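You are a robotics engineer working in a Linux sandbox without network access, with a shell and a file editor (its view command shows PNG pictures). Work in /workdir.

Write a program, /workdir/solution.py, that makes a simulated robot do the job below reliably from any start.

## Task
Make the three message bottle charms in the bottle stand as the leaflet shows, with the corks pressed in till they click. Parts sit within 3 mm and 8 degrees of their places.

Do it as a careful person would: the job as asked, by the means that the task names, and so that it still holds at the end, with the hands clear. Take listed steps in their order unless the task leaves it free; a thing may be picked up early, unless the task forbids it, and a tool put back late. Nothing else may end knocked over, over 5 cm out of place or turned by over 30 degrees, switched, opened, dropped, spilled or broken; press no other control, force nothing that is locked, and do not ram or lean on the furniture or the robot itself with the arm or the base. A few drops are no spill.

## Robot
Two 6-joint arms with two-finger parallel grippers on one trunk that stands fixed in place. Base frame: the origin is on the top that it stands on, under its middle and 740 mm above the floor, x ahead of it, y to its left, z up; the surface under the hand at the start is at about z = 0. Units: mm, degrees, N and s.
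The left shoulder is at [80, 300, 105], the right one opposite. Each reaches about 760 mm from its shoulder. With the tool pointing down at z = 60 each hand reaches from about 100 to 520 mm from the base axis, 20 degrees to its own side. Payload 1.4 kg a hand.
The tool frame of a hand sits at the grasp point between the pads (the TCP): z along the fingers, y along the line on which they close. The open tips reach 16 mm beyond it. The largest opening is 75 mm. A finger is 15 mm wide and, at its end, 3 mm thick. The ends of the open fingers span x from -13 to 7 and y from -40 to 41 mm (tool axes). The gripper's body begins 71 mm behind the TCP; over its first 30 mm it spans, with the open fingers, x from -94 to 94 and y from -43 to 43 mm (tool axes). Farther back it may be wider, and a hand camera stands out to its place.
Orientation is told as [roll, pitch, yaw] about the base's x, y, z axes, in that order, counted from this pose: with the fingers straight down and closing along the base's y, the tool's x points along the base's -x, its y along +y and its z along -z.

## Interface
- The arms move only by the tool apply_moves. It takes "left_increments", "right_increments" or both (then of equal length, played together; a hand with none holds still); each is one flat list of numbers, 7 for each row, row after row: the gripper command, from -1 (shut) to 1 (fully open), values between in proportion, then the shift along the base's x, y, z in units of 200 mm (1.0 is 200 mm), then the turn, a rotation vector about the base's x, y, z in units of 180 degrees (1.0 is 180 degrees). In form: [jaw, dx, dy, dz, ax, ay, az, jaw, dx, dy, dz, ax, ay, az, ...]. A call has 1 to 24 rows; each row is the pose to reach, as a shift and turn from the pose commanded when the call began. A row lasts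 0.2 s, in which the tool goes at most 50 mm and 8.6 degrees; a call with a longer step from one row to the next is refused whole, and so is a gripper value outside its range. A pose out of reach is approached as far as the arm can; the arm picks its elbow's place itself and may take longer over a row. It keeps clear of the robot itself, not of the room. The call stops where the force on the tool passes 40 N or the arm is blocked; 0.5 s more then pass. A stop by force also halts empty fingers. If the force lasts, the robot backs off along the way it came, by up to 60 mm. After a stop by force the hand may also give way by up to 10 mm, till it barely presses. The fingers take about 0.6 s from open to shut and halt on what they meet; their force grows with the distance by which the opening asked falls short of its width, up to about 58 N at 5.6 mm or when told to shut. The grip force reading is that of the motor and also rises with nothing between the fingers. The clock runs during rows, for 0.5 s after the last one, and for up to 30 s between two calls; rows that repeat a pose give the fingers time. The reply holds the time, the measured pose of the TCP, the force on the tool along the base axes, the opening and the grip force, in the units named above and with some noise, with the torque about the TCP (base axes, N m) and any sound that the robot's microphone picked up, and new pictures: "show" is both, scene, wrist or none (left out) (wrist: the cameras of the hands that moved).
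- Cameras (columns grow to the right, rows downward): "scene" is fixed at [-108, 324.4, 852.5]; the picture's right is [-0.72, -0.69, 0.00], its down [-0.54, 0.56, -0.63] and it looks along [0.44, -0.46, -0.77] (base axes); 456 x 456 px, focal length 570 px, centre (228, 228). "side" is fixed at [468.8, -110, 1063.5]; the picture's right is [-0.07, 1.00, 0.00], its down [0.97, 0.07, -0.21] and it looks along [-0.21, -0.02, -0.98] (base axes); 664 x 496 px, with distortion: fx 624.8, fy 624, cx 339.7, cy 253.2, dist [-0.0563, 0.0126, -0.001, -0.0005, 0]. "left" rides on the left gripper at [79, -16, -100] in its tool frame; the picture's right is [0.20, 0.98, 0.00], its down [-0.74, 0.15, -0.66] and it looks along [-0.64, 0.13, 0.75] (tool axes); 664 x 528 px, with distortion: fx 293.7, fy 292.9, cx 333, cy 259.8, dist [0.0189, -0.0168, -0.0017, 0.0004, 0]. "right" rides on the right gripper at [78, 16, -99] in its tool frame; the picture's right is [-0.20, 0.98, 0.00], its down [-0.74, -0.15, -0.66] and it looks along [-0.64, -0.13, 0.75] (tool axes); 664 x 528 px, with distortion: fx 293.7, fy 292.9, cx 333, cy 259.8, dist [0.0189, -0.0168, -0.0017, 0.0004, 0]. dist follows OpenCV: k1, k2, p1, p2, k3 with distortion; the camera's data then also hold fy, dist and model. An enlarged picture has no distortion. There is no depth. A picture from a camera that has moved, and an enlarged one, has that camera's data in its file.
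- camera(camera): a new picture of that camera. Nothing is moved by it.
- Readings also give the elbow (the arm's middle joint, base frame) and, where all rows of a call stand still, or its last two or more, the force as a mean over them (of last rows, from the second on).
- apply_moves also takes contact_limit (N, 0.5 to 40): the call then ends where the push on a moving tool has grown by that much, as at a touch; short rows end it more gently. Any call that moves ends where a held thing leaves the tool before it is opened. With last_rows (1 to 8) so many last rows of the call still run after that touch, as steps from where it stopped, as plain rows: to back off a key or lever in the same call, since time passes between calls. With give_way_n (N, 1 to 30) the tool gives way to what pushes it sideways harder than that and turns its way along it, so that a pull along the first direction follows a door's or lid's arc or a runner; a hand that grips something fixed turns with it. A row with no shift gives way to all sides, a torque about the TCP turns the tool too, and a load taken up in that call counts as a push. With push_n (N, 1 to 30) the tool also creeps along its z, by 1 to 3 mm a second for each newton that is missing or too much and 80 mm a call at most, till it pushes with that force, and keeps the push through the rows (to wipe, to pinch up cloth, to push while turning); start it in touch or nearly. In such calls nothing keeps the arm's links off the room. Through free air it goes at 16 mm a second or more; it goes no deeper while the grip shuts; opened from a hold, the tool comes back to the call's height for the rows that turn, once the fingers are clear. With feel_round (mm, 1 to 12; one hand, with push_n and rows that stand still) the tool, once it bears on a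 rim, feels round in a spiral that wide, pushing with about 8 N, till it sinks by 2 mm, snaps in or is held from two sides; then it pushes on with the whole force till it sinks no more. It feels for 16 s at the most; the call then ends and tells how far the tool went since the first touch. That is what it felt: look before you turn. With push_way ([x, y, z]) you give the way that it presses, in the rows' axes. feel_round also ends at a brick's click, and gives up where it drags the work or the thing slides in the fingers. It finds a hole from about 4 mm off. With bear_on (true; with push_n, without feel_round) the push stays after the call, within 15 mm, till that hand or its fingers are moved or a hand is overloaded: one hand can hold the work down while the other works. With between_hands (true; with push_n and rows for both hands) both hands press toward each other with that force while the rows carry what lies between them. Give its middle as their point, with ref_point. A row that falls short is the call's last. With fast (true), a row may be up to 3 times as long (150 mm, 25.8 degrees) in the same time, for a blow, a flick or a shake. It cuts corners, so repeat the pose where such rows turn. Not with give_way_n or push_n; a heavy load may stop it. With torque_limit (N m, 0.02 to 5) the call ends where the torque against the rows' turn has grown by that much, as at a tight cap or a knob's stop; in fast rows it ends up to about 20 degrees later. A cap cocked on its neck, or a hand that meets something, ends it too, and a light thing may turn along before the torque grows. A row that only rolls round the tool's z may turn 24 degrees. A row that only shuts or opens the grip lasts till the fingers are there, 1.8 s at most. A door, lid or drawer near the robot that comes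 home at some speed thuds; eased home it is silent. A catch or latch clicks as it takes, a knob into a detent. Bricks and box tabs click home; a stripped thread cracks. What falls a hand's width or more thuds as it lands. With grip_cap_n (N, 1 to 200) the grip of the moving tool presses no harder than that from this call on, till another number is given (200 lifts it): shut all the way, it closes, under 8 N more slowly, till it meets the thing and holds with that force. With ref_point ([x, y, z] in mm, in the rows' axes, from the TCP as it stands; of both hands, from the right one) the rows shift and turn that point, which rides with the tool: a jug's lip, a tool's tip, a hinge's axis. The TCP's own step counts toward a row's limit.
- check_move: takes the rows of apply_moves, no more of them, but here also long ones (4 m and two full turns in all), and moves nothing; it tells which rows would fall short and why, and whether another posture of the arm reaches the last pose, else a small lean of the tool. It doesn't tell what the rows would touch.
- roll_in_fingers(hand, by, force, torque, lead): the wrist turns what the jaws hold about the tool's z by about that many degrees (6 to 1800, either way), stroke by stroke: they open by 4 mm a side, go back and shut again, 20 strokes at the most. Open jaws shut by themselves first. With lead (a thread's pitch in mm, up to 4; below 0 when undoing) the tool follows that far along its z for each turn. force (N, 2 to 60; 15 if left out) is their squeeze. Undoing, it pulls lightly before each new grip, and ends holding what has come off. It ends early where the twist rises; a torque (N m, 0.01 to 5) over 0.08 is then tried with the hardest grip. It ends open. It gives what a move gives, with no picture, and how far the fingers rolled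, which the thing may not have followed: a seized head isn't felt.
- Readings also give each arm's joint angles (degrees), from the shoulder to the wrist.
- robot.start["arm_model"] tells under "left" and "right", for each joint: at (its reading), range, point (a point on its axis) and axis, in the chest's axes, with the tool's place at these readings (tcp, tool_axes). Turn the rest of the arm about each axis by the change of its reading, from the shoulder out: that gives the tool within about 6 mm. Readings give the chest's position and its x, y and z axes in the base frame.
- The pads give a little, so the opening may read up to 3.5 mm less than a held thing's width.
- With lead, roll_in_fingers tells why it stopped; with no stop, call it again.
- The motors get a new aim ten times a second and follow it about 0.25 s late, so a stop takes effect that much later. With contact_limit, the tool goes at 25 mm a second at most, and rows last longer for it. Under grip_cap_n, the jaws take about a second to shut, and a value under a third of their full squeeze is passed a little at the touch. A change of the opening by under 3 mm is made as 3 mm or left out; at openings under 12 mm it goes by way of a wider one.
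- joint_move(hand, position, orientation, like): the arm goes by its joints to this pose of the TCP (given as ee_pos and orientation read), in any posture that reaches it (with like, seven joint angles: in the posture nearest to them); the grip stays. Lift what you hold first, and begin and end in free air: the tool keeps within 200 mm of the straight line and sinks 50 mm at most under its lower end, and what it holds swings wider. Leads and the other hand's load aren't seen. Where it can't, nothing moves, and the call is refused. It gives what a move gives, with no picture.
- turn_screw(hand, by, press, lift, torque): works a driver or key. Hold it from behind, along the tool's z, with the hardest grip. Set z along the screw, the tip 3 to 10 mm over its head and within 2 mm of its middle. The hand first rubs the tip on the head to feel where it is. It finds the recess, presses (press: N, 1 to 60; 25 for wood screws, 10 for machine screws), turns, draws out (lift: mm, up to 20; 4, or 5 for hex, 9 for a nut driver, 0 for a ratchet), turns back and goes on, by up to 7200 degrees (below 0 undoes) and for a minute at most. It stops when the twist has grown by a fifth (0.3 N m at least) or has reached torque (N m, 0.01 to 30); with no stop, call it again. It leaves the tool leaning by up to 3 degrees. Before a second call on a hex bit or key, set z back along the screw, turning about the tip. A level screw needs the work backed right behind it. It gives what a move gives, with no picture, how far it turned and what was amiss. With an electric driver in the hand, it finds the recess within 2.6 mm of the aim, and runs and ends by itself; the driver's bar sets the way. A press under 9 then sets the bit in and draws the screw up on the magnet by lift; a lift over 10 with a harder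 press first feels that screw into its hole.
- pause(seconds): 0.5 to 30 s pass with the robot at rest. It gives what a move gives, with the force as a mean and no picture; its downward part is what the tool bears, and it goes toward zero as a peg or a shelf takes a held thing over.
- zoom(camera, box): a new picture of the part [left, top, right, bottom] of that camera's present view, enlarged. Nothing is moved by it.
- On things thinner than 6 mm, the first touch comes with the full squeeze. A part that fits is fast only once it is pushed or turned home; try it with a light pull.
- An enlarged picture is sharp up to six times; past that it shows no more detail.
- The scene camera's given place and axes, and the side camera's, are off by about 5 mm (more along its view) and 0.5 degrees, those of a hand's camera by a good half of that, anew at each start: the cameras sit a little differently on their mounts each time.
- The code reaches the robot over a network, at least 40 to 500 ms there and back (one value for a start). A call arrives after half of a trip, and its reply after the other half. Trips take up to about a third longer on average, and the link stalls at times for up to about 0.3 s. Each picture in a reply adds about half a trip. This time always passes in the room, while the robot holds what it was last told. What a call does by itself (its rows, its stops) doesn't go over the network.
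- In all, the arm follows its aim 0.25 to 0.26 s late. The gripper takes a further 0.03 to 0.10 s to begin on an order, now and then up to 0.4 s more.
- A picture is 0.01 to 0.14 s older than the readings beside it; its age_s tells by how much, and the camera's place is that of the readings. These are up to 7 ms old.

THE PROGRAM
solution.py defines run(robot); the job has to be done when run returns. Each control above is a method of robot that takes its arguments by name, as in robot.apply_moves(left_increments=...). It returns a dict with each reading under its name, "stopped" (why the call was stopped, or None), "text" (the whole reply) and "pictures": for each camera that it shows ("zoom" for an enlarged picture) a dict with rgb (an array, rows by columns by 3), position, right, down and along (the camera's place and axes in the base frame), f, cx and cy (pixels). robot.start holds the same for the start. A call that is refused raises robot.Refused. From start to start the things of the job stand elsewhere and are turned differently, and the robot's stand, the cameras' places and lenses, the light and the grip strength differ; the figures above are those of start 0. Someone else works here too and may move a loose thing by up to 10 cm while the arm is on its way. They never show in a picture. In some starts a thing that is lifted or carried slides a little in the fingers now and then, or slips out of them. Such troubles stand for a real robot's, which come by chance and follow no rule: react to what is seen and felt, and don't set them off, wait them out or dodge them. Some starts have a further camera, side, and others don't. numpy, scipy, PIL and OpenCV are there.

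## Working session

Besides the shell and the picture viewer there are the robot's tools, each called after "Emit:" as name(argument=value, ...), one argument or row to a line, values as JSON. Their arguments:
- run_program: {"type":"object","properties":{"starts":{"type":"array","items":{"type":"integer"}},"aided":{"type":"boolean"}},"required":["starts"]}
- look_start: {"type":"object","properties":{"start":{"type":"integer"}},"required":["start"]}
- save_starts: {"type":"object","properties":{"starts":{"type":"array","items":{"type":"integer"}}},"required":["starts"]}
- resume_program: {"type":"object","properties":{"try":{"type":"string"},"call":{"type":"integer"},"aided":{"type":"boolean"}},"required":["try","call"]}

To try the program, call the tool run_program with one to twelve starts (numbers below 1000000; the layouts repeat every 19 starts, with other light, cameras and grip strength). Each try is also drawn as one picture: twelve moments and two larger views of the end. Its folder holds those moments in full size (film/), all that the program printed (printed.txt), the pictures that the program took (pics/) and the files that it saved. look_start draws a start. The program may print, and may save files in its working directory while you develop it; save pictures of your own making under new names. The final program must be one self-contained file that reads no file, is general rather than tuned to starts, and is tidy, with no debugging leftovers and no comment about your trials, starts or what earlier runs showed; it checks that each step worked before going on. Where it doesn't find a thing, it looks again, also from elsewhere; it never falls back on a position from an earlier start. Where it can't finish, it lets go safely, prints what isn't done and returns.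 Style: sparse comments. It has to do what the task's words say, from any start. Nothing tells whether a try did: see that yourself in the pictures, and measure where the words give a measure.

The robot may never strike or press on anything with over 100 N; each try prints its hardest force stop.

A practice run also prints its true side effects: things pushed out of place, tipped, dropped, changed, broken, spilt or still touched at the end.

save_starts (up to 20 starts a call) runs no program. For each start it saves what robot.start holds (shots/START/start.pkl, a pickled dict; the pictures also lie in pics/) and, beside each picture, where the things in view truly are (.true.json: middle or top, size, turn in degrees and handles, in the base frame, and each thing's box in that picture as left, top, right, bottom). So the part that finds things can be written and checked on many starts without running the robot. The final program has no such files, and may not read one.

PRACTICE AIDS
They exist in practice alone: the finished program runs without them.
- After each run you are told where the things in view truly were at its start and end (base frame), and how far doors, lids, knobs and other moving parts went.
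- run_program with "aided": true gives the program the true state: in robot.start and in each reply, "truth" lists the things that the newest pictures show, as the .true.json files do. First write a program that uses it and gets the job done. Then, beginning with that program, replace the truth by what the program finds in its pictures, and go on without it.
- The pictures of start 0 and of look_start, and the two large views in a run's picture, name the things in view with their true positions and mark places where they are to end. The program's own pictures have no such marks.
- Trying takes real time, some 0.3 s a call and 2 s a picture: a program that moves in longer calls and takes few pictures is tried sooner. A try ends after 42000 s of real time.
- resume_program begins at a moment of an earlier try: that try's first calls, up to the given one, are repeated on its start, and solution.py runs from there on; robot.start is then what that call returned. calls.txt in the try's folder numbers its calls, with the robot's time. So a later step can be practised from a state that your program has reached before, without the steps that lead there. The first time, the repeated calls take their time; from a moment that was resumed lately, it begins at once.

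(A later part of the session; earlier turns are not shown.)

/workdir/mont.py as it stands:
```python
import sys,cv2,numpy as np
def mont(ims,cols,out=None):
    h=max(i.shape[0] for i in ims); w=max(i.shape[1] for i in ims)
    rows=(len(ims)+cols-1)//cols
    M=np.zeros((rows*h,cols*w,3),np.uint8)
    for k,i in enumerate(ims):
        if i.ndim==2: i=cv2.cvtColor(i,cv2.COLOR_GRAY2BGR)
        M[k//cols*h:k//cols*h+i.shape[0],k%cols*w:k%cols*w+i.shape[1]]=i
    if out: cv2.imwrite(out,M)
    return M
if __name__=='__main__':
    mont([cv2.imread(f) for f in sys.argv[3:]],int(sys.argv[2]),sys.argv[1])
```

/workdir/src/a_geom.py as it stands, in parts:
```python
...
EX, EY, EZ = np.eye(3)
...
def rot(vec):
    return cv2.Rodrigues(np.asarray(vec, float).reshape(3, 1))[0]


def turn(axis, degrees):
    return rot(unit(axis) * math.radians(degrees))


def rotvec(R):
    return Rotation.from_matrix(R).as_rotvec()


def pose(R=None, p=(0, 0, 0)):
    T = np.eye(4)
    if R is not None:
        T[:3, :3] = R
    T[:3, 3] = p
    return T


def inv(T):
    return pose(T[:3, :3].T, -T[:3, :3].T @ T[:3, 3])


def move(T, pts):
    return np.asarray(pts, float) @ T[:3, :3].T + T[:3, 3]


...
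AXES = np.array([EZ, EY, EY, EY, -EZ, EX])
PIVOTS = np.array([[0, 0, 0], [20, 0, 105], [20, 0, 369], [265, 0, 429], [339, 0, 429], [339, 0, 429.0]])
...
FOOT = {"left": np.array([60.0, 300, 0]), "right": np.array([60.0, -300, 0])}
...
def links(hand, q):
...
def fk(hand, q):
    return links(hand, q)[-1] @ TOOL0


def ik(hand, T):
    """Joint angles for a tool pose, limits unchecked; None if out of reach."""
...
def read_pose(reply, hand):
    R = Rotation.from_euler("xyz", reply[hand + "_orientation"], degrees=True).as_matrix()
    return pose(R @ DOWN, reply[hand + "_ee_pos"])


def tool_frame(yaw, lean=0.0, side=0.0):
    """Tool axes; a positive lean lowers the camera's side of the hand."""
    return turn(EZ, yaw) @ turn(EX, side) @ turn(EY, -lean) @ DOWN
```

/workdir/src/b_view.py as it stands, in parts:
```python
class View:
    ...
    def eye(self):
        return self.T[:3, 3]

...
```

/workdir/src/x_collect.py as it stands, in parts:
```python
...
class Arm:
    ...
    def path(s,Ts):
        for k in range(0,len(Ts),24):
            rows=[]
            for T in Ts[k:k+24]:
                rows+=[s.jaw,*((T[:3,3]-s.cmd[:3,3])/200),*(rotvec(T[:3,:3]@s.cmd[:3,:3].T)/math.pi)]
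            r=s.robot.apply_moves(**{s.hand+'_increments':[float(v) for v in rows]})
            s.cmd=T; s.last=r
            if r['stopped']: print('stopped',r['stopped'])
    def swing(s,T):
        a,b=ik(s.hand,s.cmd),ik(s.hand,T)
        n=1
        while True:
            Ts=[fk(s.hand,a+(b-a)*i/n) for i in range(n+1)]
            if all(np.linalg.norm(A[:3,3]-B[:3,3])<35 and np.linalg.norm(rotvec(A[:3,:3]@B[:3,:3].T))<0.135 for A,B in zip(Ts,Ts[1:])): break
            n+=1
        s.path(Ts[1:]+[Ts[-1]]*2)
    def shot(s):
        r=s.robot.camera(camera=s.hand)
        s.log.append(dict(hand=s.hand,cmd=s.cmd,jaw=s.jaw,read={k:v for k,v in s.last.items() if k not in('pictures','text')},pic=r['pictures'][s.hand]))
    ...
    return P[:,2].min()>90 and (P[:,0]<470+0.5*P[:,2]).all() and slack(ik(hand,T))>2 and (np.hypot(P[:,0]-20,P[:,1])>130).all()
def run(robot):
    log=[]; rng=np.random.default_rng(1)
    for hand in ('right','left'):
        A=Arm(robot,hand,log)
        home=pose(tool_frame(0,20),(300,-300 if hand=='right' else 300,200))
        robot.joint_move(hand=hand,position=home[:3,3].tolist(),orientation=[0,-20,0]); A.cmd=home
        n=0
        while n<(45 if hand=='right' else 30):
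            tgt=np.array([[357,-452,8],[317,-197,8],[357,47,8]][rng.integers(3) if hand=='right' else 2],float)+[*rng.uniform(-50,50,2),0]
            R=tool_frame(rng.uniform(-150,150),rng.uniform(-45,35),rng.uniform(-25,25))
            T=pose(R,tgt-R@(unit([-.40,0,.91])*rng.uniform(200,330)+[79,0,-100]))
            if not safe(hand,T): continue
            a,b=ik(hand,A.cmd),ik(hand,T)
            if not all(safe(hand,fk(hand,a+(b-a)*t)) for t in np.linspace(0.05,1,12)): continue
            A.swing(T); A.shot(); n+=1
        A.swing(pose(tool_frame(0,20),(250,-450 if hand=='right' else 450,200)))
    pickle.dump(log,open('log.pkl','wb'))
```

```bash
cd /workdir
cat > t9.py <<'E'
exec(open('src/a_geom.py').read())
import pickle,sys
from scipy.optimize import least_squares
np.set_printoptions(precision=2,suppress=True,linewidth=180)
def grav(hand,q):
    L=links(hand,q); m=[0,1.4,1.0,.45,.4,.7]; com=np.array([[0,0,60],[20,0,237],[150,0,420],[330,0,460],[360,0,429],[440,0,425.]])
    C=[move(T,c) for T,c in zip(L,com)]; out=[]
    for j in range(6):
        a=L[j][:3,:3]@AXES[j]; p=move(L[j],PIVOTS[j]); out.append(sum(np.cross(C[k]-p,-EZ*m[k]*9.81e-3)@a for k in range(j,6)))
    return np.array(out)
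D=[]
for run in ('005_start8','005_start1'):
  res=pickle.load(open(f'runs/{run}/res4.pkl','rb'))
  for hand in('right','left'):
    R=[r for r in res if r['hand']==hand]
    Q=np.array([ik(hand,read_pose(r['read'],hand)) for r in R]); dQ=np.sign(np.diff(Q,axis=0,prepend=Q[:1])); Gt=np.array([grav(hand,q) for q in Q])
    M=[inv(read_pose(r['read'],hand))@r['told'] for r in R]; M=pose(Rotation.from_matrix([m[:3,:3] for m in M]).mean().as_matrix(),np.mean([m[:3,3] for m in M],0))
    print(M[:3].ravel(), np.degrees(rotvec(M[:3,:3])), Gt.std(0))
    sd=np.array([np.sqrt(np.diag(np.linalg.inv(r['H']+1e-6*np.eye(6))))*.5 for r in R]); good=sd[:,:3].max(1)<.6
    D.append((hand,[r for r,g in zip(R,good) if g],Q[good],dQ[good],Gt[good],M))
def fit(mode,show=False):
  tot=[]
  for hand,R,Q,dQ,Gt,M in D:
    def resid(x):
        out=[]
        for r,q,dq,gt in zip(R,Q,dQ,Gt):
            qq=q+x[:6]
            if 'g' in mode: qq=qq+x[12:18]*gt
            if 'b' in mode: qq=qq+x[18:24]*dq*[1,0,0,0,0,0]
            if 'B' in mode: qq=qq+x[18:24]*dq
            if 's' in mode: qq=qq+x[24:30]*np.tanh(gt/.05)*[0,0,0,1,1,1]
            if 'l' in mode: qq=qq+x[30:36]*q/100
            if 'e' in mode: qq=qq+x[30:36]*np.sin(np.radians(q))+x[42:48]*np.cos(np.radians(q))
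            T=fk(hand,qq)@pose(rot(np.radians(x[9:12])),x[6:9])@M
            tilt=np.array([*x[39:41],0])*('t' in mode)
            if 'f' in mode: tilt=tilt+x[41]*gt[1]*turn(EZ,q[0])@EY
            T=pose(None,FOOT[hand])@pose(rot(np.radians(tilt)),x[36:39])@pose(None,-FOOT[hand])@T
            out.append(np.r_[r['T'][:3,3]-T[:3,3],np.degrees(rotvec(r['T'][:3,:3]@T[:3,:3].T))])
        return np.array(out)
    s=least_squares(lambda x:np.r_[(resid(x)*[1,1,1,4,4,4]).ravel(),x*np.r_[[.05]*12,[.2]*24,[.01]*3,[.05]*3,[.2]*6]],np.zeros(48),max_nfev=8)
    r=resid(s.x); tot.append([np.sqrt((r[:,:3]**2).mean()),np.sqrt((r[:,3:]**2).mean())*10])
    if show: print(s.x.reshape(8,6))
  print(mode,np.array(tot).ravel())
for m in sys.argv[1:]: fit(m,m.endswith('!'))
E
python3 t9.py t tg tgb tgbs 'tgbs!' tgBs tgbsf tgbsl tgbse gbsf
```

```text
[  -0.2    -0.74   -0.64   78.72    0.98   -0.15   -0.13   16.24   -0.     -0.66    0.75 -100.03] [-29.51 -36.23  96.84] [0.   2.8  0.29 0.33 0.26 0.01]
[  0.2   -0.74  -0.64  78.63   0.98   0.15   0.13 -16.22  -0.    -0.66   0.75 -99.74] [-34.36 -27.94  74.71] [0.   1.69 0.28 0.26 0.24 0.01]
[  -0.2    -0.74   -0.64   78.83    0.98   -0.15   -0.13   16.4    -0.     -0.66    0.75 -100.02] [-29.49 -36.27  96.89] [0.   2.81 0.28 0.33 0.26 0.01]
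[  0.2   -0.74  -0.64  78.59   0.98   0.15   0.13 -16.44  -0.    -0.66   0.75 -99.61] [-34.34 -27.99  74.79] [0.   1.7  0.28 0.26 0.23 0.01]
t [0.52 1.69 0.36 0.86 0.59 1.82 0.34 0.78]
tg [0.36 0.91 0.32 0.76 0.44 0.96 0.29 0.67]
tgb [0.35 0.82 0.19 0.52 0.41 0.87 0.22 0.5 ]
tgbs [0.33 0.73 0.18 0.42 0.39 0.81 0.21 0.49]
[[ 0.37  0.21  0.33 -0.91  1.19  0.11]
 [ 1.82 -1.38 -0.41  0.15  0.41  1.17]
 [-0.    0.05  0.04  0.23  0.42  0.  ]
 [-0.06 -0.   -0.    0.   -0.    0.  ]
 [-0.    0.    0.    0.14  0.1   0.1 ]
 [ 0.    0.   -0.    0.    0.    0.  ]
 [ 0.9   0.39 -0.13  0.13 -1.16  0.  ]
 [ 0.    0.    0.    0.    0.    0.  ]]
[[ 0.23  0.67 -0.68  0.25  0.92 -1.92]
 [-1.55 -3.59  1.77  0.04 -0.27  0.84]
 [-0.    0.04  0.08  0.17  0.35  0.  ]
 [-0.1   0.   -0.    0.   -0.   -0.  ]
 [-0.   -0.    0.    0.43  0.09  0.12]
 [ 0.   -0.   -0.    0.   -0.   -0.  ]
 [ 3.34  1.45 -1.76  0.06 -1.07  0.  ]
 [ 0.    0.    0.    0.    0.    0.  ]]
[[ 0.34 -0.3  -0.01  3.58  1.38 -1.57]
 [ 1.15 -0.89 -2.05 -0.15  0.2  -0.89]
 [ 0.    0.05  0.04  0.34  0.4   0.01]
 [-0.07  0.    0.    0.    0.   -0.  ]
 [ 0.   -0.    0.    0.13  0.11  0.18]
 [ 0.   -0.    0.    0.   -0.   -0.  ]
 [16.19  3.28 -4.03 -0.   -0.57  0.  ]
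 [ 0.    0.    0.    0.    0.    0.  ]]
[[-0.38  0.63  0.22 -0.5  -1.4   0.5 ]
 [-2.63  1.12  3.17  0.06  0.13 -0.36]
 [ 0.    0.04  0.02  0.26  0.59 -0.01]
 [-0.08 -0.   -0.   -0.   -0.    0.  ]
 [ 0.    0.   -0.    0.22  0.03  0.06]
 [-0.   -0.   -0.    0.    0.   -0.  ]
 [ 2.29 -2.38 -1.23 -0.03 -1.42  0.  ]
 [ 0.    0.    0.    0.    0.    0.  ]]
tgbs! [0.33 0.73 0.18 0.42 0.39 0.81 0.21 0.49]
tgBs [0.33 0.71 0.18 0.4  0.39 0.78 0.21 0.45]
tgbsf [0.33 0.73 0.18 0.42 0.38 0.81 0.21 0.49]
tgbsl [0.33 0.72 0.18 0.42 0.38 0.75 0.21 0.47]
tgbse [0.33 0.72 0.18 0.42 0.38 0.75 0.21 0.47]
gbsf [0.67 3.49 0.6  0.96 0.48 1.84 0.73 1.21]
```

```bash
cd /workdir; python3 - <<'E'
s=open('src/x_collect.py').read()
s=s[:s.index('def run')]+'''
def run(robot):
    log=[]
    R=Arm(robot,'right',log); L=Arm(robot,'left',log)
    L.swing(pose(tool_frame(-90,35),(300,170,170)))
    R.swing(pose(tool_frame(0,0),(320,-130,130)))
    def both():
        r=robot.zoom(camera='left',box=[150,0,520,300]); log.append(dict(hand='obs',pic=r['pictures']['zoom'],read=R.last))
    for j in (1,-.47):
        R.jaw=j; R.path([R.cmd]*5); both()
    R.swing(pose(tool_frame(90,0),(300,-130,130)))
    for j in (-.47,1):
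        R.jaw=j; R.path([R.cmd]*5); both()
    L.swing(pose(tool_frame(0,30),(350,300,200)))
    R.swing(pose(tool_frame(-60,40),(300,-500,200)))
    for j in (1,.3,-.3,-.65,-1):
        R.jaw=j; R.path([R.cmd]*7); R.shot()
        r=robot.zoom(camera='right',box=[230,160,450,335]); log.append(dict(hand='z',pic=r['pictures']['zoom'],read=R.last))
        print(R.last['right_gripper_width'],R.last['right_grasp_force'])
    print(list(r))
    pickle.dump(log,open('log.pkl','wb'))
'''
open('src/x_fing.py','w').write(s)
exec(open('src/a_geom.py').read())
print(ik('left',pose(tool_frame(-90,35),(300,170,170))),ik('right',pose(tool_frame(90,0),(300,-130,130))),ik('right',pose(tool_frame(0,0),(320,-130,130))),ik('right',pose(tool_frame(-60,40),(300,-500,200))))
E
cat src/a_geom.py src/x_fing.py > solution.py
```

```text
[-16.4046328   -7.32322378  12.60087156  73.53632405  33.38257342
  70.2315241 ] [ 41.72232405  10.78105914   1.62583785  77.593103    -0.
 -48.27767595] [29.21437998 16.81689256 -5.91712484 79.10023227 -0.         29.21437998] [-33.88705682 -14.4481151   15.81768358  51.63419043  16.43442795
  20.58095146]
```

Emit:
run_program(
  starts=[1],
)

```text
start 1: the program ran to its end; ended at 37 s after 28 calls; force stops 0; side effects: none; picture: runs/006_start1/film.png
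truly, at the start (base frame, mm): charm bottle middle [451.0, -36.0, 37.0], turned 164.0 degrees; pink glass pearl middle [363.0, -413.0, 15.0], turned -123.0 degrees; blue paper scroll middle [459.0, -435.0, 23.0], turned 66.0 degrees; charm bottle middle [326.0, 144.0, 37.0], turned 7.0 degrees; yellow glass pearl middle [349.0, -319.0, 7.0], turned 35.0 degrees; green paper scroll middle [388.0, -456.0, 23.0], turned -97.0 degrees; charm bottle middle [341.0, 29.0, 37.0], turned 99.0 degrees; teal glass pearl middle [389.0, -365.0, 15.0], turned -63.0 degrees; red paper scroll middle [467.0, -375.0, 23.0], turned 155.0 degrees; cork stopper middle [476.0, 215.0, 10.0], turned -91.0 degrees; cork stopper middle [404.0, 143.0, 18.0], turned -83.0 degrees; cork stopper middle [378.0, 66.0, 18.0], turned -178.0 degrees; floral fabric middle [387.0, 330.0, 23.0], its own corners [[320.0, 420.0, 5.0], [261.0, 324.0, 0.0], [400.0, 241.0, 26.0], [513.0, 247.0, 2.0]], 23% lying open; bottle stand middle [317.0, -197.0, 11.0], turned -90.0 degrees; black glass pearl middle [307.0, -427.0, 18.0], turned -90.0 degrees; scroll board middle [357.0, -452.0, 9.0], turned -90.0 degrees
truly, at the end (base frame, mm): charm bottle middle [451.0, -36.0, 37.0], turned 164.0 degrees; pink glass pearl middle [363.0, -413.0, 15.0], turned -123.0 degrees; blue paper scroll middle [459.0, -435.0, 23.0], turned 66.0 degrees; charm bottle middle [326.0, 144.0, 37.0], turned 7.0 degrees; yellow glass pearl middle [349.0, -319.0, 7.0], turned 35.0 degrees; green paper scroll middle [388.0, -456.0, 23.0], turned -97.0 degrees; charm bottle middle [341.0, 29.0, 37.0], turned 99.0 degrees; teal glass pearl middle [389.0, -365.0, 15.0], turned -63.0 degrees; red paper scroll middle [467.0, -375.0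, 23.0], turned 155.0 degrees; cork stopper middle [476.0, 215.0, 10.0], turned -91.0 degrees; cork stopper middle [404.0, 143.0, 18.0], turned -83.0 degrees; cork stopper middle [378.0, 66.0, 18.0], turned -178.0 degrees; floral fabric middle [387.0, 330.0, 23.0], its own corners [[320.0, 420.0, 5.0], [261.0, 324.0, 0.0], [400.0, 241.0, 26.0], [513.0, 247.0, 2.0]], 23% lying open; black glass pearl middle [307.0, -427.0, 18.0], turned -90.0 degrees; scroll board middle [357.0, -452.0, 9.0], turned -90.0 degrees; purple paper scroll middle [417.0, -477.0, 23.0], turned -90.0 degrees
75.2 0.1
48.8 0.0
26.0 0.1
12.8 0.1
0.0 43.7
['stopped', 'text', '2.99 times; it has an f, cx and cy of its own', 'pictures']
```

```bash
cd /workdir; d=$(ls -d runs/* | tail -1); echo $d; python3 - <<E
import pickle
from mont import mont
L=pickle.load(open('$d/log.pkl','rb'))
mont([e['pic']['rgb'][:,:,::-1] for e in L if e['hand']=='obs']+[L[i]['pic']['rgb'][:,:,::-1] for i in (8,9,11,12,13)],3,'v/a.png')
E
```

```text
runs/006_start1
```

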